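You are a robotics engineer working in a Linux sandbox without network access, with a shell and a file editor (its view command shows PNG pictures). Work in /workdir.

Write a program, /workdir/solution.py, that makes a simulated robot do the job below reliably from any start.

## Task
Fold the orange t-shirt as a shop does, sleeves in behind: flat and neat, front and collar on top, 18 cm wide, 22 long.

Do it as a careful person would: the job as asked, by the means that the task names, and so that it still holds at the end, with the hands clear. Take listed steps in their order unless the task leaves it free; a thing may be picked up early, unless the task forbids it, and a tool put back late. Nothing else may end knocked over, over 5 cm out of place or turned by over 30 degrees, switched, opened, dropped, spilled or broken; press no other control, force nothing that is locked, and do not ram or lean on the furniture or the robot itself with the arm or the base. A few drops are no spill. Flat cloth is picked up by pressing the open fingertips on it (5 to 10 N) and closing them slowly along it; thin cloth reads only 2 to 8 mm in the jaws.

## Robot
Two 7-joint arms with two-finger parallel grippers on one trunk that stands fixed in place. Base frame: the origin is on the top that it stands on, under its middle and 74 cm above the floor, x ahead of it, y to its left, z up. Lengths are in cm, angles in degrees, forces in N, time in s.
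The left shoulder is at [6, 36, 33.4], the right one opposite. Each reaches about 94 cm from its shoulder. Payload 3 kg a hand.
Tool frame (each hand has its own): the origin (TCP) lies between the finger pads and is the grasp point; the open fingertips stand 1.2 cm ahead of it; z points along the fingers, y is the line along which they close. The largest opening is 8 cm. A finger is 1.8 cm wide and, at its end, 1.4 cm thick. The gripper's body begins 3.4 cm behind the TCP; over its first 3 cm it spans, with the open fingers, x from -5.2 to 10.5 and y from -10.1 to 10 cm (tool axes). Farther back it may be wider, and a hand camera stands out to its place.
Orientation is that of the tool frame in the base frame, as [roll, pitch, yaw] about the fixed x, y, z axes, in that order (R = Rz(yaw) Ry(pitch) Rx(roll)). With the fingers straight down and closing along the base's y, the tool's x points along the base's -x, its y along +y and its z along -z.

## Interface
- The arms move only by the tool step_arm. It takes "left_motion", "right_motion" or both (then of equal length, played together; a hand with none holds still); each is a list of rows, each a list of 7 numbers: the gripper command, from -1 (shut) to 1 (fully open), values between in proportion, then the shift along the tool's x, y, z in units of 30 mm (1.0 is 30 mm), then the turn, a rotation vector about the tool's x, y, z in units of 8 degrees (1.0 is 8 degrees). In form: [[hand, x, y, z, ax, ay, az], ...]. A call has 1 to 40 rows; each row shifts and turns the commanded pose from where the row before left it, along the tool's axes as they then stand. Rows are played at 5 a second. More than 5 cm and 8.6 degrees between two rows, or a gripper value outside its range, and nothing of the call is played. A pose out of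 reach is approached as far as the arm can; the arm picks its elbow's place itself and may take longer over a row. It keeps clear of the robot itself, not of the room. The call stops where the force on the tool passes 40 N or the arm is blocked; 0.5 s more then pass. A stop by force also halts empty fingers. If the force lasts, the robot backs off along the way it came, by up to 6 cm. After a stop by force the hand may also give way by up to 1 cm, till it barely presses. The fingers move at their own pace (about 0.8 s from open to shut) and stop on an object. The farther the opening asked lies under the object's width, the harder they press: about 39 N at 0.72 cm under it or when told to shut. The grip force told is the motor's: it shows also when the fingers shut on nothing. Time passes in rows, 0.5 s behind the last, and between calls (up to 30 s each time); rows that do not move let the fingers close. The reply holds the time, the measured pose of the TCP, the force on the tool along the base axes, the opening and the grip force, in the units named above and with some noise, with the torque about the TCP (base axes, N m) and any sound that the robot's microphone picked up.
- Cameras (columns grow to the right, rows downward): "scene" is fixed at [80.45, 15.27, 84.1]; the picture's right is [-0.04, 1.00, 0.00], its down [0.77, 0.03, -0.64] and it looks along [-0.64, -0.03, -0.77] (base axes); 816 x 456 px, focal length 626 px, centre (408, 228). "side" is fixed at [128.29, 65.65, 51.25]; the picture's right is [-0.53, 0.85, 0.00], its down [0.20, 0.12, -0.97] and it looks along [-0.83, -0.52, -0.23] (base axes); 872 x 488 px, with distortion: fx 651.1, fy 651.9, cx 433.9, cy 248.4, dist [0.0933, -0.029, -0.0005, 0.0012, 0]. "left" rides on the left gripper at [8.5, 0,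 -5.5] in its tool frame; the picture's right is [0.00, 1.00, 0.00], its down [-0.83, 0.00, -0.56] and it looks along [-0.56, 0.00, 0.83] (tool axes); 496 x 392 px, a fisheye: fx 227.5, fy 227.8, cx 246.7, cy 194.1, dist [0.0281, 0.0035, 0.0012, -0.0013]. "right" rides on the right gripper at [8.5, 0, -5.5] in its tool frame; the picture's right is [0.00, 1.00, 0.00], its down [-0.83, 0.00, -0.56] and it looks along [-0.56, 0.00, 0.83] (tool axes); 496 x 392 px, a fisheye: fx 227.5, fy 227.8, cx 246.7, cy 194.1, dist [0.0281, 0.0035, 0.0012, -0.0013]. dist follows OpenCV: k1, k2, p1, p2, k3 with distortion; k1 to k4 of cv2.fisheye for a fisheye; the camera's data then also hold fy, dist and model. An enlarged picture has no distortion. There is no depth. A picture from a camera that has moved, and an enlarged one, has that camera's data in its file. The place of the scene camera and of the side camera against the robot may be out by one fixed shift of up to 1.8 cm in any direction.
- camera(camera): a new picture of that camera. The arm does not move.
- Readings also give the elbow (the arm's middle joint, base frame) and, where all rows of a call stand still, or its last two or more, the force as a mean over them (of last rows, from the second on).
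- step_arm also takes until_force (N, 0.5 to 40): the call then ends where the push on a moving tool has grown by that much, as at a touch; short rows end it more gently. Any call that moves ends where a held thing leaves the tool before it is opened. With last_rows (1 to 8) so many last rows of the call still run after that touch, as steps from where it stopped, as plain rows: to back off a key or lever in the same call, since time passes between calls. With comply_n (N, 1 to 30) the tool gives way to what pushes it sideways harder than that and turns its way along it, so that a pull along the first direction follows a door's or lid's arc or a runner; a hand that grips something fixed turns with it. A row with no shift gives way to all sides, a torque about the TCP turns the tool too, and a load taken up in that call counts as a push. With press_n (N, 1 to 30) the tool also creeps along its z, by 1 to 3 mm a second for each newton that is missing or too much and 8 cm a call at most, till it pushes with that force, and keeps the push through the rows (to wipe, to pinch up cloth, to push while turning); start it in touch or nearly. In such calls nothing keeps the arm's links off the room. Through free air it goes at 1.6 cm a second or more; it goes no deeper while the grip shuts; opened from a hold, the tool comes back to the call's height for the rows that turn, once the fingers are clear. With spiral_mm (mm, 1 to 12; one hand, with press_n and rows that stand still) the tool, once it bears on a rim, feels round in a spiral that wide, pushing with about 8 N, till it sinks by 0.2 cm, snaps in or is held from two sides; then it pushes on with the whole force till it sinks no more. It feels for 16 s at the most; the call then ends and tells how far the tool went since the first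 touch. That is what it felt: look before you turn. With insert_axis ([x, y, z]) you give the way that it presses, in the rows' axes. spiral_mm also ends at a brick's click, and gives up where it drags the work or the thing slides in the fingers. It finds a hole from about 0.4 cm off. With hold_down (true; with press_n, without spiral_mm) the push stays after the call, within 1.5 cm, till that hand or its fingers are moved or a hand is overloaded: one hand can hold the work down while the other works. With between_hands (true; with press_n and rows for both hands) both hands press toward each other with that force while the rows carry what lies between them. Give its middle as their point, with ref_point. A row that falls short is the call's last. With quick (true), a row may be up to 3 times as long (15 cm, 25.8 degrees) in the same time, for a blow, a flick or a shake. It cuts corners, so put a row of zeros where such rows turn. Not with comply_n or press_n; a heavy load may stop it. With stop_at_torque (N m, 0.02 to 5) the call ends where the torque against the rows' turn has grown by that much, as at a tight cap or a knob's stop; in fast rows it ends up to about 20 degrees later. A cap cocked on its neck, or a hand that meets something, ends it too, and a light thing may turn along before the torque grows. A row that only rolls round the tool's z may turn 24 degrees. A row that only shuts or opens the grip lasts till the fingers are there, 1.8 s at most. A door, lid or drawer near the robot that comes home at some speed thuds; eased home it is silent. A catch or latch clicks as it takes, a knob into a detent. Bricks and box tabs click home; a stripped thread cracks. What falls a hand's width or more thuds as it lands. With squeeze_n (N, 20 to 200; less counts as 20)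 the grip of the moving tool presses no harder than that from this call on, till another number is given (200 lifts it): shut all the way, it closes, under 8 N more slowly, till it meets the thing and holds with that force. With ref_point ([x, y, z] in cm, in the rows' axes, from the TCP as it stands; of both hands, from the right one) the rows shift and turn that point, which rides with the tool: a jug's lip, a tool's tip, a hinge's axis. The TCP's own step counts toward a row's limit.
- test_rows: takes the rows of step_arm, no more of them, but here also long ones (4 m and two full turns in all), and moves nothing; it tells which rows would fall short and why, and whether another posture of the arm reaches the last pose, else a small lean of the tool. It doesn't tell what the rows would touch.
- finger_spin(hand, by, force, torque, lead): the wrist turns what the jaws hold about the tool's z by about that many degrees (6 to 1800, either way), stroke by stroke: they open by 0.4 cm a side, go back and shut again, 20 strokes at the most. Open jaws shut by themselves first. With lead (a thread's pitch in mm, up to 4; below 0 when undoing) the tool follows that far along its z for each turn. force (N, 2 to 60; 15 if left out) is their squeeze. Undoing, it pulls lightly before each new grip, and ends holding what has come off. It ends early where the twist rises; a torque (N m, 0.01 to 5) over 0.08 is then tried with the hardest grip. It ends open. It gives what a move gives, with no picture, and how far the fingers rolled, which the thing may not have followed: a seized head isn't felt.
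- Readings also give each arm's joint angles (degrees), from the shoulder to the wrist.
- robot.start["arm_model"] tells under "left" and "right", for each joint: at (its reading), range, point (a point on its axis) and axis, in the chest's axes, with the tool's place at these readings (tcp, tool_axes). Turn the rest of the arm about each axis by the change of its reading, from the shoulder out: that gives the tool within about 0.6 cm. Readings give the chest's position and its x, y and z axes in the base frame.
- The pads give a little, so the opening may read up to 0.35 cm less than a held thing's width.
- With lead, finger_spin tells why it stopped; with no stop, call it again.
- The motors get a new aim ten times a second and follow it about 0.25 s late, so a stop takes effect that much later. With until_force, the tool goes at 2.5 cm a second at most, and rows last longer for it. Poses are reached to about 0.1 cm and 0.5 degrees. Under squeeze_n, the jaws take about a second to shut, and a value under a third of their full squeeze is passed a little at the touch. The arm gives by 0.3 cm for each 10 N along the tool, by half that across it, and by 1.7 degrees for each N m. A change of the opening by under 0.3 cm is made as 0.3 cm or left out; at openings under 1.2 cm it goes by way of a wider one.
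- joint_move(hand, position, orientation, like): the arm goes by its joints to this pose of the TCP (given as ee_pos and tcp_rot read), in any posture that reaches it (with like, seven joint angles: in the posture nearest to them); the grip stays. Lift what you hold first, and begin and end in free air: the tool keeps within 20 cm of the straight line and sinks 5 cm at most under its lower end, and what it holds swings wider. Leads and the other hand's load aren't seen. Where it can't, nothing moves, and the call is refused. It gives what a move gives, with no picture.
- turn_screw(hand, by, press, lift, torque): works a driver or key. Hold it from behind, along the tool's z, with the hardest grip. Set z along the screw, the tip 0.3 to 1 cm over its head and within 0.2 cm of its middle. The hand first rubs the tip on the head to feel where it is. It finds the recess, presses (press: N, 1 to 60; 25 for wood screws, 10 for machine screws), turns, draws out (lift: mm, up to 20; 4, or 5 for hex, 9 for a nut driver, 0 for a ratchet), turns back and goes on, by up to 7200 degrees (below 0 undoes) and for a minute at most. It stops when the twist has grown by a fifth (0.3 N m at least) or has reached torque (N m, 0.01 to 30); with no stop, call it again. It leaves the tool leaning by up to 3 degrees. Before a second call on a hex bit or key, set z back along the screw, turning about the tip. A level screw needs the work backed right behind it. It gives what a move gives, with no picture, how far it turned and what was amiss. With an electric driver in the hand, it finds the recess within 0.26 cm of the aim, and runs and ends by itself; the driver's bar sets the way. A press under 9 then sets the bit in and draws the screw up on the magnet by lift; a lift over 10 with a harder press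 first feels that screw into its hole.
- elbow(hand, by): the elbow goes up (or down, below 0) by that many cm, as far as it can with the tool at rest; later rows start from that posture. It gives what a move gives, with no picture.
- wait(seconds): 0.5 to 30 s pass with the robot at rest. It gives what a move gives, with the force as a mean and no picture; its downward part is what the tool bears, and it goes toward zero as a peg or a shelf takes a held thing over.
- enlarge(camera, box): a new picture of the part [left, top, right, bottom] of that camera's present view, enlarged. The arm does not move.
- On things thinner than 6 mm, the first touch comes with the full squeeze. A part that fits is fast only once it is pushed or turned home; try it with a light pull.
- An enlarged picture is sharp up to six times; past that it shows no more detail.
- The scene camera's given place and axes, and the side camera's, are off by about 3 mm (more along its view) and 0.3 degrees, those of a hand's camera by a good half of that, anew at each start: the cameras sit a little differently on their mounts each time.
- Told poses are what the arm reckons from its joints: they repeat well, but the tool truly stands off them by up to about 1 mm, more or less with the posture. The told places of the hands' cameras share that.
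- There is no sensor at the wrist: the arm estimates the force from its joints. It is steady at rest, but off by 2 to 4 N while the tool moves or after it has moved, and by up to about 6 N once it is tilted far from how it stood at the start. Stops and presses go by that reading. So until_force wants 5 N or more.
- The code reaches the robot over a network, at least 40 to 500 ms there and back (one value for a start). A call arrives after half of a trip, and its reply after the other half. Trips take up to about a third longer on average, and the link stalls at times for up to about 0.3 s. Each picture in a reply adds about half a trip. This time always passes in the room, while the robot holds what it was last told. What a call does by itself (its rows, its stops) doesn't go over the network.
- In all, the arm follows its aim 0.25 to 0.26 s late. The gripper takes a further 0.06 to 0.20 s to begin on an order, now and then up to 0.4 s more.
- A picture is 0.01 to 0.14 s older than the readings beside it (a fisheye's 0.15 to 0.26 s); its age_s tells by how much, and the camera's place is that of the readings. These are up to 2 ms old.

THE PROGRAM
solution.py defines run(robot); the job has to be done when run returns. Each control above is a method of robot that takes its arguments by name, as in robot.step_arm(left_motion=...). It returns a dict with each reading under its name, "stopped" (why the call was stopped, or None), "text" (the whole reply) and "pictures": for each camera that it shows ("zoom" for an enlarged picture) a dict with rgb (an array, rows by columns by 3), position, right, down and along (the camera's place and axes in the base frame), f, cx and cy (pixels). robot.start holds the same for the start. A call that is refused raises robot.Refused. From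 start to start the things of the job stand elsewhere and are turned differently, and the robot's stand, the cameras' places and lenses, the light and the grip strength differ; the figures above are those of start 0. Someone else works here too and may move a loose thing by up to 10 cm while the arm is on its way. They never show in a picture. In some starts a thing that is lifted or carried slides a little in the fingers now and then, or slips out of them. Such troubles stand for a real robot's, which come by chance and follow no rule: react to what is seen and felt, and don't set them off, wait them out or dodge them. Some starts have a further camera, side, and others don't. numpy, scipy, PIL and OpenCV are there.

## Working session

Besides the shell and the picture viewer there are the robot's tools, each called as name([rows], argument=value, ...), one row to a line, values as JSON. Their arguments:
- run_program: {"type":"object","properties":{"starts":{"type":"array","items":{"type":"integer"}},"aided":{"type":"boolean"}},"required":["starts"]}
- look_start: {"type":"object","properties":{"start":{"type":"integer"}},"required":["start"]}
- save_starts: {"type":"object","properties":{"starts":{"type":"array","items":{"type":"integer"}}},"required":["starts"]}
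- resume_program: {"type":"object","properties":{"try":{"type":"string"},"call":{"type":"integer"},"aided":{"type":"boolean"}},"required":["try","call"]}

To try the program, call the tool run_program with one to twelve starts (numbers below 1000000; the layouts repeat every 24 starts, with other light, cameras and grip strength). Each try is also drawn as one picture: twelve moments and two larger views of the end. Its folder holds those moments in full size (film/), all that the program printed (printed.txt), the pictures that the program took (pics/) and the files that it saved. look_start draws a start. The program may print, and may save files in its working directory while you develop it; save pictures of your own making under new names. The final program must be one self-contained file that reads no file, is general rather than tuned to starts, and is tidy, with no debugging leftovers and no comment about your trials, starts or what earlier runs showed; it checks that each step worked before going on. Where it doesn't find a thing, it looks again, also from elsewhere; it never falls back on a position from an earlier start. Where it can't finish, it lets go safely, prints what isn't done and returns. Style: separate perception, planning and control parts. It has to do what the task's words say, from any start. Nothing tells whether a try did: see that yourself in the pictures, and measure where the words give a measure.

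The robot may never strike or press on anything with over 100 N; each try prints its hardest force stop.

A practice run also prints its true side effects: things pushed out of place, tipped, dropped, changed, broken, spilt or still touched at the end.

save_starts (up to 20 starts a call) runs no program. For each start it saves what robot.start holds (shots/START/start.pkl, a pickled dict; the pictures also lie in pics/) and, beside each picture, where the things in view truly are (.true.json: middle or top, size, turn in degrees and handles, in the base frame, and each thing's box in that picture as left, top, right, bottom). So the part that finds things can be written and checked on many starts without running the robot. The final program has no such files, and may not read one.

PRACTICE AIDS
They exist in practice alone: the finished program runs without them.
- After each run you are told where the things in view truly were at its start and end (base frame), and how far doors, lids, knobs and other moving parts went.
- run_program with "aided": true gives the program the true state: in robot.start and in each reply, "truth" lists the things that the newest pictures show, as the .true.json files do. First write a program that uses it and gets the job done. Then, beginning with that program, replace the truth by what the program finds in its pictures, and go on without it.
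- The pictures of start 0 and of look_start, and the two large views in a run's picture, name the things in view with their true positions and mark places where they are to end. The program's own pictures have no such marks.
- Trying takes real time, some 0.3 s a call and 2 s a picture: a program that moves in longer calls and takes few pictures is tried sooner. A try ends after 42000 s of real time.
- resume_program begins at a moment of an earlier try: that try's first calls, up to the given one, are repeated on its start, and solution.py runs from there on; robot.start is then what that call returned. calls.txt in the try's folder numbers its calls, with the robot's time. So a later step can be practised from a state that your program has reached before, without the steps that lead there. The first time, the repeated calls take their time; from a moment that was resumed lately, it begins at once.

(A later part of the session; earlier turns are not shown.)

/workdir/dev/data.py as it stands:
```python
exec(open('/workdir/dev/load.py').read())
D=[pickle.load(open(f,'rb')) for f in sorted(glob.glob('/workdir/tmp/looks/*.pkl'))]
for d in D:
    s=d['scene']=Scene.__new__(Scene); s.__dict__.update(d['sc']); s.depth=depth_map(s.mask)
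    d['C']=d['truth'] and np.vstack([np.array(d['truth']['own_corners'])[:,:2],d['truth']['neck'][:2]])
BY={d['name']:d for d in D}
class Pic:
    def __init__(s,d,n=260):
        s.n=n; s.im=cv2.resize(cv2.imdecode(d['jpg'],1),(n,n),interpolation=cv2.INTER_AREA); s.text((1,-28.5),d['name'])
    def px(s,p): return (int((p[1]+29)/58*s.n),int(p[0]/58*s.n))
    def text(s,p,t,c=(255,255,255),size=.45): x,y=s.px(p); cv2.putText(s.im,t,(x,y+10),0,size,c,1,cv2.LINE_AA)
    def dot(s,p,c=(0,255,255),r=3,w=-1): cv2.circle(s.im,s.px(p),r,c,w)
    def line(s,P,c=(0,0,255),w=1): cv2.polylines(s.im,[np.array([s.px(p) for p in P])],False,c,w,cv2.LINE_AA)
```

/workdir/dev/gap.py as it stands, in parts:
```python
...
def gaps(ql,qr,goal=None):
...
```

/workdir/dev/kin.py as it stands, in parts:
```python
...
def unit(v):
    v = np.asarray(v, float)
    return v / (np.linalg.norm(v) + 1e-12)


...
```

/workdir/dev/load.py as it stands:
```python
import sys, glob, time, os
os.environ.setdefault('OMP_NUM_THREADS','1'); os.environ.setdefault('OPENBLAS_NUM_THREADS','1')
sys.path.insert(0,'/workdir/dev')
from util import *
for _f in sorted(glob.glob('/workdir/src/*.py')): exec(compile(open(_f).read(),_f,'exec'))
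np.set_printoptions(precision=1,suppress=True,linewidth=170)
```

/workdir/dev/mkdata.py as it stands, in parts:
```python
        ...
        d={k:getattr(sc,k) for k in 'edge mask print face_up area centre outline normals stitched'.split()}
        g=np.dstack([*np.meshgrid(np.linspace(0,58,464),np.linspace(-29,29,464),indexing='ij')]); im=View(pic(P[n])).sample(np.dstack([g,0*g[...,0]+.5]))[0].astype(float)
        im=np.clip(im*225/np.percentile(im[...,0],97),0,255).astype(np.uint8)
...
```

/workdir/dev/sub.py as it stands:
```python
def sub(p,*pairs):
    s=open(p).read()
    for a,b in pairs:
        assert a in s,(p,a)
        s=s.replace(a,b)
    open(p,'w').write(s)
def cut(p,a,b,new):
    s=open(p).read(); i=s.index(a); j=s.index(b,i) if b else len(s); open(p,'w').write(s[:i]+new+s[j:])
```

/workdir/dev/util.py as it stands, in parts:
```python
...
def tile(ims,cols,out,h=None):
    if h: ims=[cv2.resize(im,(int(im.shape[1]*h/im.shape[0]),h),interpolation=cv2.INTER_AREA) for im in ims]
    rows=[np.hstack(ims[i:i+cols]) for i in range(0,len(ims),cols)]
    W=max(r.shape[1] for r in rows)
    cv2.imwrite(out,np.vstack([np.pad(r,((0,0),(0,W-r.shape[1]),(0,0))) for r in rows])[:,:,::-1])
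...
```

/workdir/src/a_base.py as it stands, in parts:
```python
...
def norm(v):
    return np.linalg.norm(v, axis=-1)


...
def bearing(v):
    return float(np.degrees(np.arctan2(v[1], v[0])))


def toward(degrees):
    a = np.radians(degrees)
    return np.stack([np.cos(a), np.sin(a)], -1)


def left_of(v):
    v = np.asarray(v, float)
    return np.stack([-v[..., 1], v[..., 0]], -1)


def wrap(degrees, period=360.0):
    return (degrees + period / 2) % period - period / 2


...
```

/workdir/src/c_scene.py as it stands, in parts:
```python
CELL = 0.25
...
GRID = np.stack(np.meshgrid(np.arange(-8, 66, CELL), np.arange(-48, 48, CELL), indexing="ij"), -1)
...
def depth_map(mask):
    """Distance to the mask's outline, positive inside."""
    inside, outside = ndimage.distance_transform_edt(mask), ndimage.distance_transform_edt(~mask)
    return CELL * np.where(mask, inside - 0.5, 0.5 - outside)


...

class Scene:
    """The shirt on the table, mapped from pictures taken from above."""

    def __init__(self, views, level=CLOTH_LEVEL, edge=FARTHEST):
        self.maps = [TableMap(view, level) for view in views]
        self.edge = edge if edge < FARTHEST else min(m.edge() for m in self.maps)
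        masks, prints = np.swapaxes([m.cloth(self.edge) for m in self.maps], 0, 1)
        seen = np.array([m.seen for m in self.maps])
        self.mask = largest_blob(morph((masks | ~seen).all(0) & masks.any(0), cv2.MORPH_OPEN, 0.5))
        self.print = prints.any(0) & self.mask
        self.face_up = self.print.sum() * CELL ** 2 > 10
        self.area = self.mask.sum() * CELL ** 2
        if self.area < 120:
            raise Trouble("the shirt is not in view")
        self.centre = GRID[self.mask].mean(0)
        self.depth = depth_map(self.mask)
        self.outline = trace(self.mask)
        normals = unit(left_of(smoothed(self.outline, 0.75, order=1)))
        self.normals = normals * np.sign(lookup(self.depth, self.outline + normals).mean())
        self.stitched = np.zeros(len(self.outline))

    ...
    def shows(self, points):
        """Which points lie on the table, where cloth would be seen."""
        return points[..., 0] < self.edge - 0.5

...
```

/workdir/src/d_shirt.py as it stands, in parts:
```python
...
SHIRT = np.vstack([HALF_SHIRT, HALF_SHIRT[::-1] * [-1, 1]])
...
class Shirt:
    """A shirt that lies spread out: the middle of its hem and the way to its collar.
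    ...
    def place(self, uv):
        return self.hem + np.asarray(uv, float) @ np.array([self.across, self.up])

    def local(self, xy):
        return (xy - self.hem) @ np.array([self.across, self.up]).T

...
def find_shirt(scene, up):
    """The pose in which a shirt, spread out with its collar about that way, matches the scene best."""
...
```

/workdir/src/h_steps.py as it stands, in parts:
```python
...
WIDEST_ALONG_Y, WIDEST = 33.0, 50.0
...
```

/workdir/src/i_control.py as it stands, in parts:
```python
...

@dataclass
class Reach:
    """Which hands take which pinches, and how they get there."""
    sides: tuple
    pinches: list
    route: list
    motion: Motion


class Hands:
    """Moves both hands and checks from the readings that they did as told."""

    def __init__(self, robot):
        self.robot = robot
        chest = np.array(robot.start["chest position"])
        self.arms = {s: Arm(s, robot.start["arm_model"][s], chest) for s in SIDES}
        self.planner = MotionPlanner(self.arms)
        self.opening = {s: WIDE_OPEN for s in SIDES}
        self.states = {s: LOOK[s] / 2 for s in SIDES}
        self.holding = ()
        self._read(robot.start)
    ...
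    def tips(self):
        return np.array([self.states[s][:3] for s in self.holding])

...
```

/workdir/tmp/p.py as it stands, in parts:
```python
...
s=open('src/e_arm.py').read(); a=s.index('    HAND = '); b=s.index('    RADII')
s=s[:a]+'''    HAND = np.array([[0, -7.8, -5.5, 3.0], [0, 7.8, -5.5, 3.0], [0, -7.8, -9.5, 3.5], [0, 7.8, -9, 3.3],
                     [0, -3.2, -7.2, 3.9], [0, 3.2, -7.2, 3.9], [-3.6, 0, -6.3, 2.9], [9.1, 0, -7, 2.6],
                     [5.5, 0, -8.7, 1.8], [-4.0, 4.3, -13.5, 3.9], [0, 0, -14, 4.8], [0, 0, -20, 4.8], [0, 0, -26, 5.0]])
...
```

```bash
cd /workdir; cat > tmp/w3.py <<'E'
exec(open('/workdir/dev/data.py').read())
for d in D:
    sc=d['scene']; S=GRID[sc.print]
    if len(S)<16*22 or d['kind'] not in ('hem','tips') or sc.area<750: continue
    c=S.mean(0); z=(S-c)@[1,1j]; m=(z**5/np.abs(z)**2).sum(); a=np.degrees(np.angle(m))/5; q=abs(m)/(np.abs(z)**3).sum()
    N=d['C'][4]; up=unit(N-c); hem=d['C'][:2]
    o=f"{d['name']:7s}{d['kind']:5s} star {len(S)/16:.0f} q {q:.2f} dN {norm(N-c):.1f} dang {wrap(a-bearing(up),72):5.1f} hemloc {((hem-c)@np.array([left_of(up),up]).T).ravel()}"
    if d['kind']=='hem' and not d['failed']:
        sh=find_shirt(sc,-d['last']['way']); o+=f" fit {sh.misfit:.1f} {sh.gaps(sc)} star {sh.local(c)} N {sh.local(N)}"
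    print(o)
E
python3 tmp/w3.py
```

```text
122:2  hem   star 34 q 0.61 dN 14.8 dang   6.0 hemloc [ 11.  -27.1 -17.7 -25. ] fit 0.8 [2.4 1.2 0.4] star [-0.9 29.4] N [ 0.8 44.1]
125:1  tips  star 34 q 0.34 dN 13.7 dang  12.9 hemloc [  7.6 -23.6 -20.6 -20.2]
125:4  hem   star 39 q 0.52 dN 13.2 dang   3.8 hemloc [ 14.  -20.6 -16.  -19. ] fit 1.0 [6.9 2.6 1.8] star [-1.2 30. ] N [-0.8 43.2]
125:6  tips  star 42 q 0.31 dN 11.6 dang   1.9 hemloc [  8.8 -26.7 -10.6 -25.5]
125:7  hem   star 41 q 0.52 dN 14.7 dang  -8.4 hemloc [ 18.9 -23.4  -5.9 -27.6] fit 1.6 [5.7 4.9 1.2] star [-0.5 30.2] N [-5.4 44. ]
125:15 hem   star 42 q 0.90 dN 15.7 dang   1.8 hemloc [ 10.4 -20.5 -12.6 -20.1] fit 0.6 [5.4 2.  0.7] star [-0.9 28.5] N [-0.6 44.2]
128:1  tips  star 37 q 0.53 dN 13.7 dang   9.2 hemloc [  7.4 -23.1 -20.6 -22.9]
128:2  hem   star 38 q 0.53 dN 14.7 dang   8.8 hemloc [  8.4 -27.1 -18.6 -23.3] fit 0.8 [4.4 1.7 1.6] star [ 0.7 29.1] N [-1.9 43.6]
128:4  hem   star 39 q 0.52 dN 13.2 dang  -9.9 hemloc [ 15.  -23.6  -7.  -29.9] fit 1.0 [5.8 3.  1.1] star [-2.1 31. ] N [-7.4 43.1]
128:16 hem   star 38 q 0.24 dN 9.7 dang -34.0 hemloc [-11.5 -17.2 -22.7 -10.8] fit 2.5 [9.7 5.9 1.9] star [ 8.2 32.7] N [ 2.9 40.9]
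128:17 hem   star 29 q 0.34 dN 12.9 dang  -2.8 hemloc [-10.5 -16.8 -21.7 -10.9] fit 2.0 [10.2  5.4  1.4] star [ 8.  31.9] N [ 0.9 42.7]
128:19 hem   star 41 q 0.45 dN 12.4 dang  27.6 hemloc [ -4.9 -23.3 -26.5 -16.1] fit 0.9 [5.3 0.4 2.4] star [-4.8 30.7] N [ 0.4 41.9]
128:20 hem   star 40 q 0.56 dN 13.1 dang  29.9 hemloc [ -3.6 -18.8 -26.5 -14. ] fit 1.1 [8.4 1.8 1.2] star [-4.6 30.7] N [ 1.2 42.4]
128:21 hem   star 37 q 0.56 dN 13.0 dang  22.1 hemloc [ -1.2 -19.7 -24.  -17.5] fit 0.9 [8.6 1.4 0.9] star [-3.8 30.7] N [ 1.2 42.7]
129:2  tips  star 27 q 0.16 dN 7.7 dang   3.9 hemloc [24.6  9.1 -1.1 27.5]
129:4  hem   star 32 q 0.62 dN 13.2 dang   2.8 hemloc [ 11.4 -27.2 -15.4 -27. ] fit 1.0 [3.1 0.8 1.4] star [ 0.2 30.3] N [ 1.1 43.5]
131:2  hem   star 38 q 0.50 dN 8.1 dang  28.1 hemloc [ -1.8 -28.7 -18.5 -10.4] fit 2.5 [3.7 3.4 7.7] star [ 7.9 21.8] N [12.9 28.1]
131:3  tips  star 33 q 0.47 dN 14.7 dang   5.4 hemloc [ 10.7 -27.7 -14.3 -19.8]
131:4  hem   star 34 q 0.59 dN 14.8 dang   7.2 hemloc [ 12.4 -28.  -16.6 -26. ] fit 1.2 [4.3 2.7 0.5] star [ 0.2 30.2] N [ 1.2 44.9]
131:5  hem   star 32 q 0.55 dN 14.7 dang   4.7 hemloc [ 13.9 -26.1 -14.6 -26. ] fit 1.1 [5.2 2.7 0.5] star [-0.1 29.8] N [ 0.5 44.6]
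133:1  tips  star 36 q 0.39 dN 11.2 dang  27.6 hemloc [ -5.1 -27.7 -24.8 -16.5]
133:3  hem   star 37 q 0.59 dN 15.0 dang   3.4 hemloc [ 11.6 -28.7 -18.  -26.1] fit 0.3 [2.6 0.8 0.6] star [ 0.5 28.7] N [-1.  43.6]
135:2  hem   star 37 q 0.52 dN 12.8 dang   3.4 hemloc [ 12.1 -27.8 -14.6 -24.1] fit 1.2 [3.8 2.6 1.1] star [ 0.6 30.1] N [ 0.  42.9]
135:3  hem   star 40 q 0.52 dN 12.9 dang   2.2 hemloc [ 12.7 -28.9 -12.5 -27.2] fit 1.5 [3.2 4.  1.3] star [ 0.6 30.2] N [-0.2 43.1]
135:5  hem   star 40 q 0.50 dN 13.4 dang  -0.5 hemloc [ 15.8 -22.7 -12.7 -23.6] fit 1.1 [4.  2.7 1.2] star [ 0.5 29.8] N [ 0.7 43.2]
136:1  tips  star 38 q 0.49 dN 11.5 dang  14.1 hemloc [  5.5 -26.9 -19.6 -23.1]
136:2  hem   star 41 q 0.47 dN 12.5 dang  15.8 hemloc [ -1.  -22.  -22.3 -18.9] fit 0.9 [7.2 2.4 1.5] star [-4.5 29.5] N [-3.  41.9]
136:3  hem   star 42 q 0.49 dN 14.6 dang  19.0 hemloc [  3.1 -19.2 -23.5 -17.4] fit 0.7 [7.7 1.5 0.5] star [-3.1 29.6] N [ 0.6 43.8]
136:4  hem   star 42 q 0.51 dN 15.0 dang   6.9 hemloc [  7.5 -17.7 -18.5 -21. ] fit 0.9 [7.3 1.8 1.9] star [-3.2 28.5] N [-3.  43.6]
139:1  tips  star 37 q 0.55 dN 14.7 dang   5.9 hemloc [  5.5 -17.7 -13.1 -17.1]
139:17 hem   star 37 q 0.23 dN 16.1 dang  -6.8 hemloc [-11.  -13.2 -24.4  -6.2] fit 2.5 [8.7 4.7 2.4] star [ 9.5 30.1] N [-0.1 43. ]
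139:18 hem   star 22 q 0.03 dN 16.9 dang   3.5 hemloc [ -7.9 -13.7 -21.7  -6.2] fit 2.2 [10.3  3.5  1.4] star [ 7.2 30.3] N [-2.8 43.9]
139:19 hem   star 29 q 0.21 dN 17.7 dang  -7.8 hemloc [ -9.8 -13.  -22.9  -4. ] fit 2.6 [10.8  4.2  1.8] star [ 9.4 30.7] N [-1.3 44.8]
139:20 hem   star 31 q 0.11 dN 17.8 dang  -4.0 hemloc [ -9.8 -14.3 -22.4  -5. ] fit 2.7 [11.2  5.1  1.4] star [ 7.2 31.1] N [-5. 44.]
139:21 hem   star 35 q 0.09 dN 18.0 dang -12.0 hemloc [-12.5 -13.1 -25.3  -2.4] fit 2.4 [10.2  3.1  0.8] star [ 9.7 31.7] N [-2.3 45.1]
139:22 hem   star 42 q 0.20 dN 17.8 dang -32.7 hemloc [-10.1 -15.  -23.4  -5.6] fit 2.3 [9.6 3.9 0.9] star [ 8.2 30.7] N [-2.8 44.6]
140:1  tips  star 36 q 0.30 dN 7.6 dang  33.1 hemloc [-10.8 -28.1 -26.9  -9.4]
140:2  hem   star 35 q 0.58 dN 13.2 dang  -9.4 hemloc [ 15.2 -24.1  -7.  -27.8] fit 1.4 [8.  4.4 0.5] star [ 1.3 31.7] N [-3.  44.3]
140:3  hem   star 37 q 0.60 dN 14.2 dang -22.0 hemloc [ 21.7 -18.5   1.8 -28. ] fit 1.2 [7.1 2.1 0.6] star [ 1.8 31.5] N [-5.4 43.7]
140:14 hem   star 36 q 0.59 dN 15.6 dang   1.1 hemloc [ 12.7 -17.6 -15.6 -24.8] fit 0.9 [4.5 1.4 1.4] star [-2.5 27.7] N [-4.6 43.1]
142:1  tips  star 37 q 0.49 dN 10.6 dang  27.8 hemloc [  2.3 -24.  -24.3 -18. ]
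142:2  hem   star 32 q 0.58 dN 15.0 dang  11.4 hemloc [  6.5 -28.6 -14.4 -23.3] fit 1.4 [5.7 3.2 1.1] star [-1.3 30. ] N [ 2.2 44.6]
142:3  hem   star 30 q 0.57 dN 13.5 dang  14.1 hemloc [  4.7 -26.3 -21.  -22.6] fit 1.2 [5.4 1.6 0.9] star [-3.3 30.8] N [-0.6 44.1]
143:4  hem   star 40 q 0.21 dN 13.2 dang  -3.0 hemloc [ -2.  -22.4 -19.8 -12.7] fit 2.4 [8.7 6.8 0.4] star [ 5.4 31.8] N [-1.2 43.2]
143:5  tips  star 40 q 0.09 dN 14.7 dang  -6.3 hemloc [ -2.9 -22.3 -20.9 -12.8]
143:6  hem   star 27 q 0.26 dN 15.6 dang -15.1 hemloc [-10.7 -22.2 -26.2  -8.4] fit 1.5 [6.7 1.1 0.9] star [ 6.4 31.2] N [-1.8 44.4]
143:7  tips  star 29 q 0.32 dN 7.3 dang   4.0 hemloc [-22.2 -13.  -30.5   6.4]
143:8  hem   star 33 q 0.27 dN 13.7 dang -29.2 hemloc [-12.1 -24.5 -28.6 -10.9] fit 0.9 [6.6 0.4 0.5] star [ 5.9 32.8] N [-2.2 43.9]
143:9  hem   star 36 q 0.26 dN 14.3 dang -31.3 hemloc [-10.  -21.  -27.7 -10.1] fit 1.0 [8.2 0.5 0.7] star [ 6.5 32. ] N [-1.3 44. ]
143:10 hem   star 34 q 0.33 dN 14.9 dang -28.1 hemloc [ -9.3 -19.8 -27.2 -10.8] fit 1.1 [7.4 0.8 0.8] star [ 6.4 31.7] N [-1.7 44.2]
143:13 tips  star 34 q 0.40 dN 6.9 dang -32.1 hemloc [-10.5 -25.2 -27.6 -12.2]
143:14 hem   star 33 q 0.47 dN 13.3 dang  29.8 hemloc [ -5.6 -26.2 -24.5 -14. ] fit 1.1 [8.1 1.8 0.4] star [ 4.5 32.4] N [-2.3 43.8]
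143:15 hem   star 26 q 0.46 dN 14.0 dang  30.5 hemloc [ -5.2 -23.7 -25.5 -10.3] fit 1.2 [9.1 1.7 0.7] star [ 4.8 32.3] N [-2.7 44.2]
143:16 hem   star 27 q 0.46 dN 14.8 dang  28.9 hemloc [ -6.5 -23.8 -25.8  -9.5] fit 1.4 [9.2 2.6 0.9] star [ 5.9 31.8] N [-2.  44.3]
143:17 hem   star 32 q 0.45 dN 14.5 dang -27.2 hemloc [ -8.7 -22.8 -27.   -8.2] fit 1.6 [9.7 2.9 0.8] star [ 6.7 32.2] N [-1.7 44. ]
143:18 hem   star 30 q 0.51 dN 14.0 dang -24.9 hemloc [ -9.9 -22.3 -27.9  -6.5] fit 1.6 [8.7 2.1 1.4] star [ 6.5 32.1] N [-2.3 42.9]
143:19 hem   star 31 q 0.53 dN 14.6 dang -29.9 hemloc [ -9.1 -22.5 -27.1  -8.1] fit 1.5 [8.2 1.9 1.2] star [ 5.8 32. ] N [-3.1 43.5]
```

```bash
cd /workdir; cat > tmp/w4.py <<'E'
exec(open('/workdir/dev/data.py').read())
ims=[]
for n in sys.argv[1:]:
    d=BY[n]; sc=d['scene']; p=Pic(d,312); sh=find_shirt(sc,-d['last']['way']); p.line(sh.place(SHIRT)); p.line(sh.place([[0,0],[0,44]]),(0,255,0)); p.line(sh.place([[8.2,0],[8.2,44]]),(0,255,255))
    for c,t in zip(d['C'],'12ABN'): p.dot(c,(255,0,0),2)
    p.text((54,-28),f'{sh.misfit:.1f} {sh.gaps(sc)}'); ims.append(p.im)
tile(ims,5,'/workdir/tmp/s.jpg')
E
python3 tmp/w4.py 125:7 128:2 128:4 140:2 140:3 136:2 136:4 142:2 142:3 140:14 135:2 135:3 131:4 129:4 125:4
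```

```text
(no output)
```

View /workdir/tmp/s.jpg

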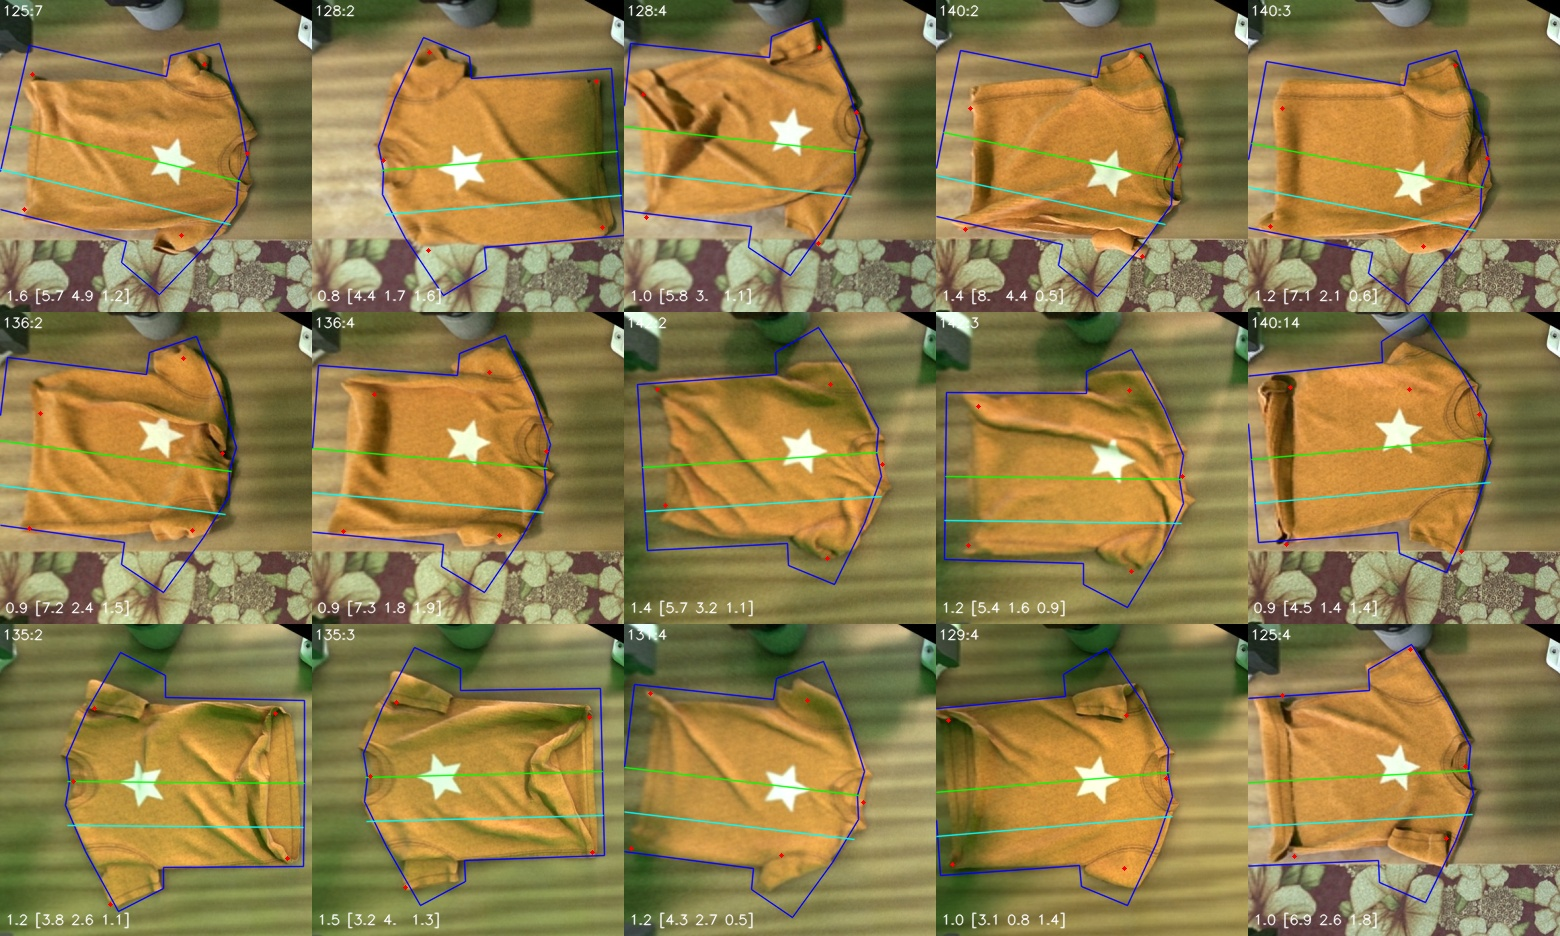

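```bash
cd /workdir
python3 - <<'E'
exec(open('dev/sub.py').read())
sub('src/c_scene.py',("""        self.print = prints.any(0) & self.mask
""","""        self.print = prints.any(0) & self.mask
        self.star = find_star(prints & self.mask)
"""),
("""class Scene:
""",'''@dataclass
class Star:
    """The print on the shirt's front: its middle, the bearing of one of its five points, and how true its shape is."""
    middle: np.ndarray
    point: float
    trueness: float


def find_star(masks):
    """The star, from the views that show most of it; None if too little of it shows."""
    cells = [GRID[mask] for mask in masks if mask.sum() > max(0.85 * masks.sum((1, 2)).max(), 15 / CELL ** 2)]
    if not cells:
        return None
    spokes = np.concatenate([(c - c.mean(0)) @ [1, 1j] for c in cells]) + 1e-9
    moment = (spokes ** 5 / np.abs(spokes) ** 2).sum() / (np.abs(spokes) ** 3).sum()
    return Star(np.mean([c.mean(0) for c in cells], 0), np.degrees(np.angle(moment)) / 5, abs(moment))


class Scene:
'''))
sub('dev/mkdata.py',("        g=np.dstack(","        d['star']=sc.star and vars(sc.star)\n        g=np.dstack("))
sub('dev/data.py',("s.depth=depth_map(s.mask)","s.depth=depth_map(s.mask); s.star=s.star and Star(**s.star)"))
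E
python3 dev/mkdata.py 023
cat > tmp/w4.py <<'E'
exec(open('/workdir/dev/data.py').read())
ims=[]
for n in sys.argv[1:]:
    d=BY[n]; sc=d['scene']; p=Pic(d,312); st=sc.star; b=bearing(d['C'][4]-st.middle); up=toward(b+wrap(st.point-b,72)); sh=Shirt(st.middle-29.7*up,up); p.line(sh.place(SHIRT)); p.line(sh.place([[0,0],[0,44]]),(0,255,0)); p.line(sh.place([[8.2,0],[8.2,44]]),(0,255,255))
    p.text((54,-28),f'{st.trueness:.2f} {sh.gaps(sc)}'); ims.append(p.im)
tile(ims,5,'/workdir/tmp/s.jpg')
E
python3 tmp/w4.py 125:7 128:2 128:4 140:2 140:3 136:2 136:4 142:2 142:3 140:14 135:2 122:2 131:4 133:3 128:21
```

```text
(no output)
```

View /workdir/tmp/s.jpg

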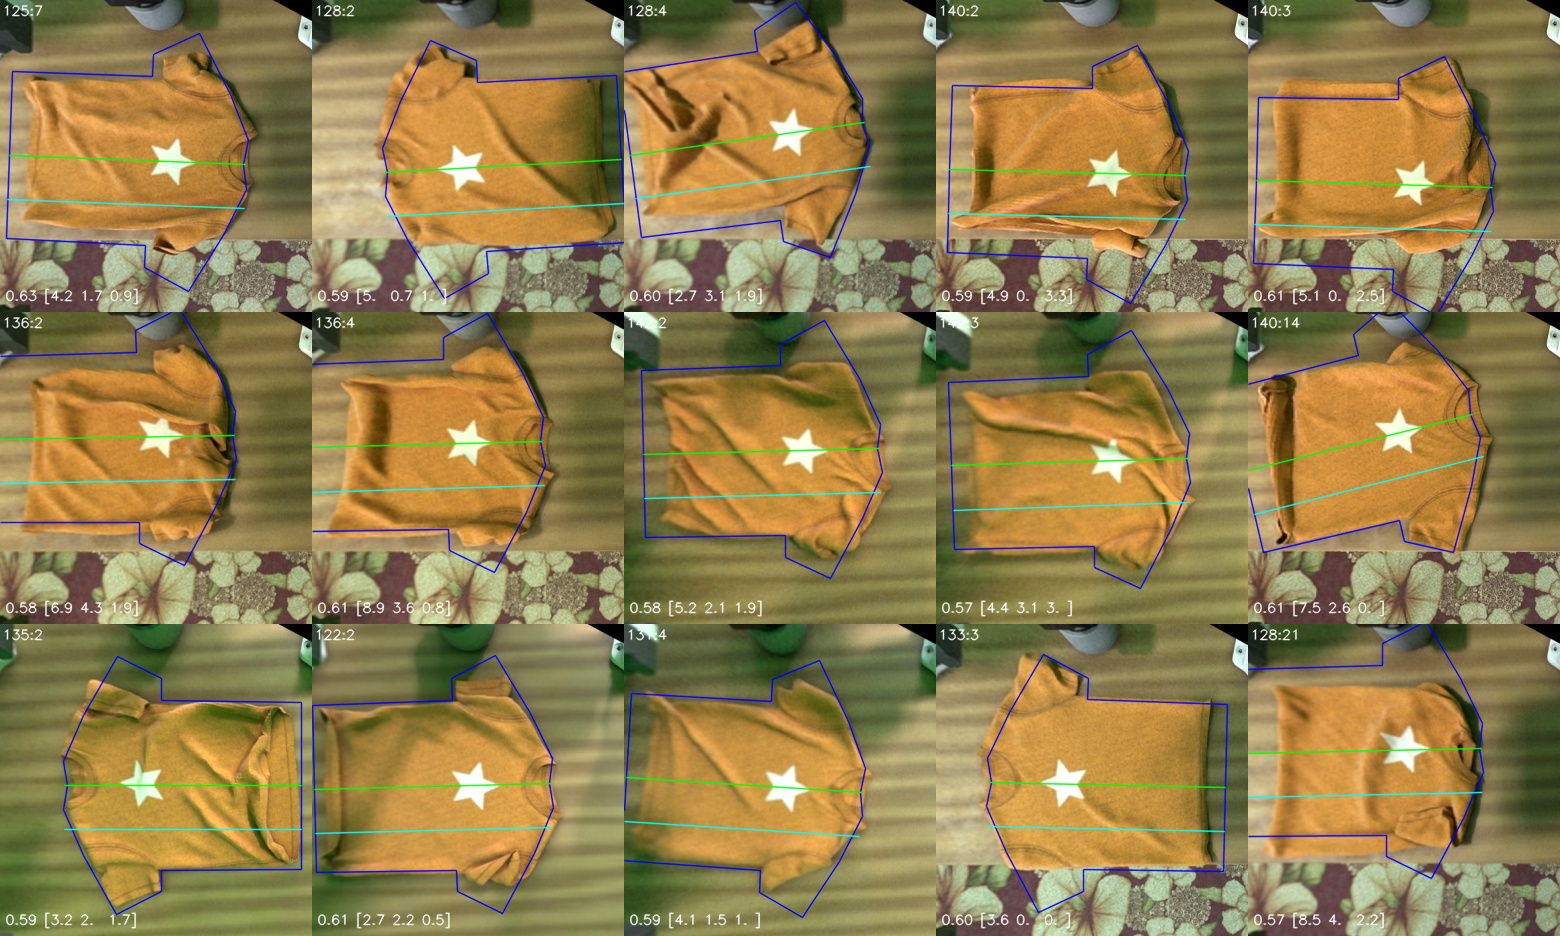

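```bash
cd /workdir; for r in 125 128 139 140 143; do echo == $r; grep -B10 -E 'failed: (there is no cloth|stopped)' runs/023_start$r/log.txt | grep -v -E 'TRUTH|camera|reach' | sed -E "s/step_arm \{'left_motion': //; s/, 'right_motion': [0-9]+//; s/ real=.* stop=/ /; s/ q=.*//; s/stopped in row/row/" | cut -c1-130 | awk '/^      [lr]/{printf "%s", substr($0,6); next} {printf "\n%s", $0}' | cut -c1-230; echo; done
```

```text
== 125
 r p=[42.7, 5.32, 1.9] F=[-1.0, 0.5, 6.3] w=2.75
  #153 3} t=330.9 None l p=[10.58, 7.11, 2.49] F=[0.0, 1.1, -1.9] w=0.44 r p=[42.63, 5.24, 2.49] F=[1.4, 0.9, -2.6] w=0.59
  #154 15} t=334.4 None l p=[32.9, 15.68, 47.26] F=[-1.6, -0.4, 0.0] w=0.42 r p=[32.93, -15.94, 47.21] F=[0.7, 0.6, -2.6] w=0.57
  #155 23, 'until_force': 5} t=338.0 row 16 (right hand): the held thing left the tool; the commanded pose is now the measured one l p=[32.85, 21.95, 47.24] F=[0.0, -0.8, -0.3] w=0.42 r p=[33.05, -22.14, 47.19] F=[0.5, 1.2, -1.9] 
TROUBLE step 8 failed: there is no cloth between the fingers
--
  #239 6} t=508.8 None l p=[13.21, -11.74, 1.5] F=[-0.7, -0.2, 2.6] w=6.89 r p=[42.72, -9.33, 1.71] F=[-0.3, -0.1, 3.2] w=2.75
  #240 1} t=509.6 None l p=[13.21, -11.73, 1.49] F=[-0.7, -0.1, 3.4] w=6.89 r p=[42.73, -9.34, 1.64] F=[-1.9, -0.8, 9.1] w=2.73
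  #241 3} t=516.1 None l p=[13.25, -11.64, 2.26] F=[0.8, 0.0, 0.0] w=0.24 r p=[42.63, -9.43, 2.17] F=[-0.2, -0.6, -2.8] w=0.0
TROUBLE step 12 failed: there is no cloth between the fingers

== 128
 r p=[27.57, 16.68, 1.53] F=[0.4, -0.1, 5.6] w=5.17
  #134 3} t=314.1 None l p=[43.02, 16.86, 2.44] F=[1.9, 0.2, 0.2] w=0.25 r p=[27.61, 16.6, 2.22] F=[0.7, -1.5, 0.5] w=0.3
  #135 13} t=317.8 None l p=[36.55, 24.7, 47.29] F=[-4.6, 0.3, -0.2] w=0.25 r p=[13.76, 24.38, 47.39] F=[5.9, -0.7, 1.6] w=0.3
  #136 14, 'until_force': 5} t=319.3 row 4 (left hand): the held thing left the tool; the commanded pose is now the measured one l p=[37.72, 24.65, 47.2] F=[0.4, -0.4, 0.0] w=0.02 r p=[12.6, 24.39, 47.35] F=[0.4, -1.7, -0.5] w=0.3
TROUBLE step 7 failed: there is no cloth between the fingers

== 139
 r p=[39.71, -21.97, 9.48] F=[-0.9, 1.4, 1.3] w=4.95
  #133 6} t=253.7 None l p=[42.17, 13.98, 1.9] F=[0.2, 0.9, 9.0] w=2.75 r p=[38.8, -23.32, 1.34] F=[-0.4, -0.5, 4.2] w=4.95
  #134 3} t=259.7 None l p=[42.14, 14.04, 2.55] F=[0.3, -3.7, -0.6] w=0.0 r p=[38.81, -23.32, 2.2] F=[-1.0, -0.3, -1.2] w=0.3
TROUBLE step 7 failed: there is no cloth between the fingers
-- r p=[31.03, -0.63, 1.55] F=[0.9, -0.4, 0.6] w=5.7
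  #170 1} t=323.3 None l p=[43.07, -4.65, 1.67] F=[-0.3, -1.1, 3.4] w=2.75 r p=[31.02, -0.64, 1.54] F=[0.8, -0.3, 0.6] w=5.7
  #171 3} t=329.8 None l p=[43.11, -4.56, 2.56] F=[-0.8, -2.6, 0.3] w=0.23 r p=[31.01, -0.62, 2.4] F=[1.8, 0.2, -0.6] w=0.28
  #172 16} t=333.6 row 16 (left hand): the held thing left the tool; the commanded pose is now the measured one l p=[37.06, 24.74, 47.25] F=[1.3, -1.0, -0.7] w=0.0 r p=[13.36, 24.32, 47.26] F=[-0.7, -0.1, -1.7] w=0.23
TROUBLE step 9 failed: row 16 (left hand): the held thing left the tool; the commanded pose is now the measured one
--
  #231 6} t=463.1 None l p=[39.11, 16.64, 1.43] F=[-0.7, -0.3, 0.9] w=5.25 r p=[43.02, -5.75, 1.85] F=[-2.4, -1.1, 8.9] w=2.83
  #232 1} t=463.9 None l p=[39.1, 16.64, 1.44] F=[-0.7, -0.3, 0.9] w=5.25 r p=[43.02, -5.77, 1.81] F=[-2.6, -0.2, 11.6] w=2.83
  #233 3} t=469.9 None l p=[39.1, 16.64, 2.29] F=[0.3, -0.7, -1.4] w=0.33 r p=[42.97, -5.82, 2.26] F=[0.7, 0.7, 0.0] w=0.05
TROUBLE step 12 failed: there is no cloth between the fingers

== 140

  #78 24, 'until_force': 5} t=208.1 row 20 (right hand): the held thing left the tool; the commanded pose is now the measured one l p=[33.25, 23.53, 47.19] F=[0.7, -1.7, -0.7] w=0.3 r p=[33.02, -23.16, 47.18] F=[0.7, -0.9, 1.1] w=
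NOTE width 45.211699762565694 limit 50.0
  #80 elbow {'hand': 'right', 'by': 10} t=210.1 None r p=[33.01, -23.14, 47.17] F=[0.5, -0.6, -0.5] w=0.0
  #81 35} t=218.2 None l p=[39.75, 22.62, 2.62] F=[1.0, -1.1, 0.5] w=0.29 r p=[39.44, -22.34, 2.57] F=[0.7, -0.5, 0.4] w=0.0
TROUBLE step 4 failed: there is no cloth between the fingers
-- r p=[22.17, -10.74, 9.46] F=[1.3, -0.1, 1.2] w=7.7
  #200 6} t=495.7 None l p=[16.49, 10.97, 1.73] F=[0.2, -1.5, 1.1] w=7.0 r p=[21.35, -13.3, 1.49] F=[1.0, 0.3, 0.8] w=7.7
  #201 3} t=502.1 None l p=[16.36, 11.03, 2.45] F=[-0.3, -3.2, -1.5] w=0.36 r p=[21.35, -13.33, 2.46] F=[0.9, -0.3, -0.4] w=0.0
TROUBLE step 10 failed: there is no cloth between the fingers

== 143

  #33 6} t=67.2 None l p=[38.45, -3.93, 1.31] F=[-0.5, -0.6, 3.1] w=5.3 r p=[41.52, -23.03, 1.33] F=[-0.7, -0.2, 6.8] w=5.39
  #34 3} t=74.1 None l p=[38.41, -3.97, 2.13] F=[-1.0, -0.9, -0.7] w=0.4 r p=[41.52, -23.11, 2.2] F=[0.6, 1.4, -1.1] w=0.59
  #35 19} t=78.8 row 19 (left hand): the held thing left the tool; the commanded pose is now the measured one l p=[37.22, -24.15, 46.76] F=[0.9, -0.8, 0.2] w=0.0 r p=[14.13, -24.33, 47.11] F=[0.6, -0.7, -0.6] w=0.39
TROUBLE step 2 failed: row 19 (left hand): the held thing left the tool; the commanded pose is now the measured one
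-- r p=[23.97, -8.92, 9.43] F=[1.8, 0.2, 0.3] w=7.1
  #90 6} t=193.9 None l p=[20.29, 25.62, 1.72] F=[-2.5, 0.2, 11.1] w=6.4 r p=[25.07, -11.83, 1.63] F=[1.0, 0.1, 1.7] w=7.1
  #91 3} t=200.5 None l p=[20.26, 25.64, 2.43] F=[-2.3, 0.6, 3.4] w=0.24 r p=[25.08, -11.82, 2.42] F=[0.6, 0.0, -0.1] w=0.0
TROUBLE step 5 failed: there is no cloth between the fingers
```

```bash
cd /workdir
cat > tmp/w5.py <<'E'
exec(open('/workdir/dev/data.py').read())
def label(d,p):
    dd=norm(d['C']-p)-[0,0,2.5,2.5,2.5]; k=dd.argmin(); return '12ABN'[k] if dd[k]<4.5 else '.'
if __name__=='__main__':
  ims=[]
  L=[d for d in D if d['kind'] in ('tips','trail') or d['failed'] and d['scene'].area<700]
  a,b=map(int,sys.argv[1:3]); print(len(L))
  for d in L[a:b]:
    sc=d['scene']; p=Pic(d,262)
    for i in np.flatnonzero(sc.stitched>.5)[::2]: p.dot(sc.outline[i]-1.2*sc.normals[i],(0,255,0),0)
    for t in sc.tips(): p.dot(sc.outline[t],(0,0,255),2)
    for c,t in zip(d['C'],'12ABN'): p.text(c-[1,1],t,(255,255,255),.45)
    ims.append(p.im)
  tile(ims,6,'/workdir/tmp/s.jpg')
E
python3 tmp/w5.py 0 24
```

```text
63
```

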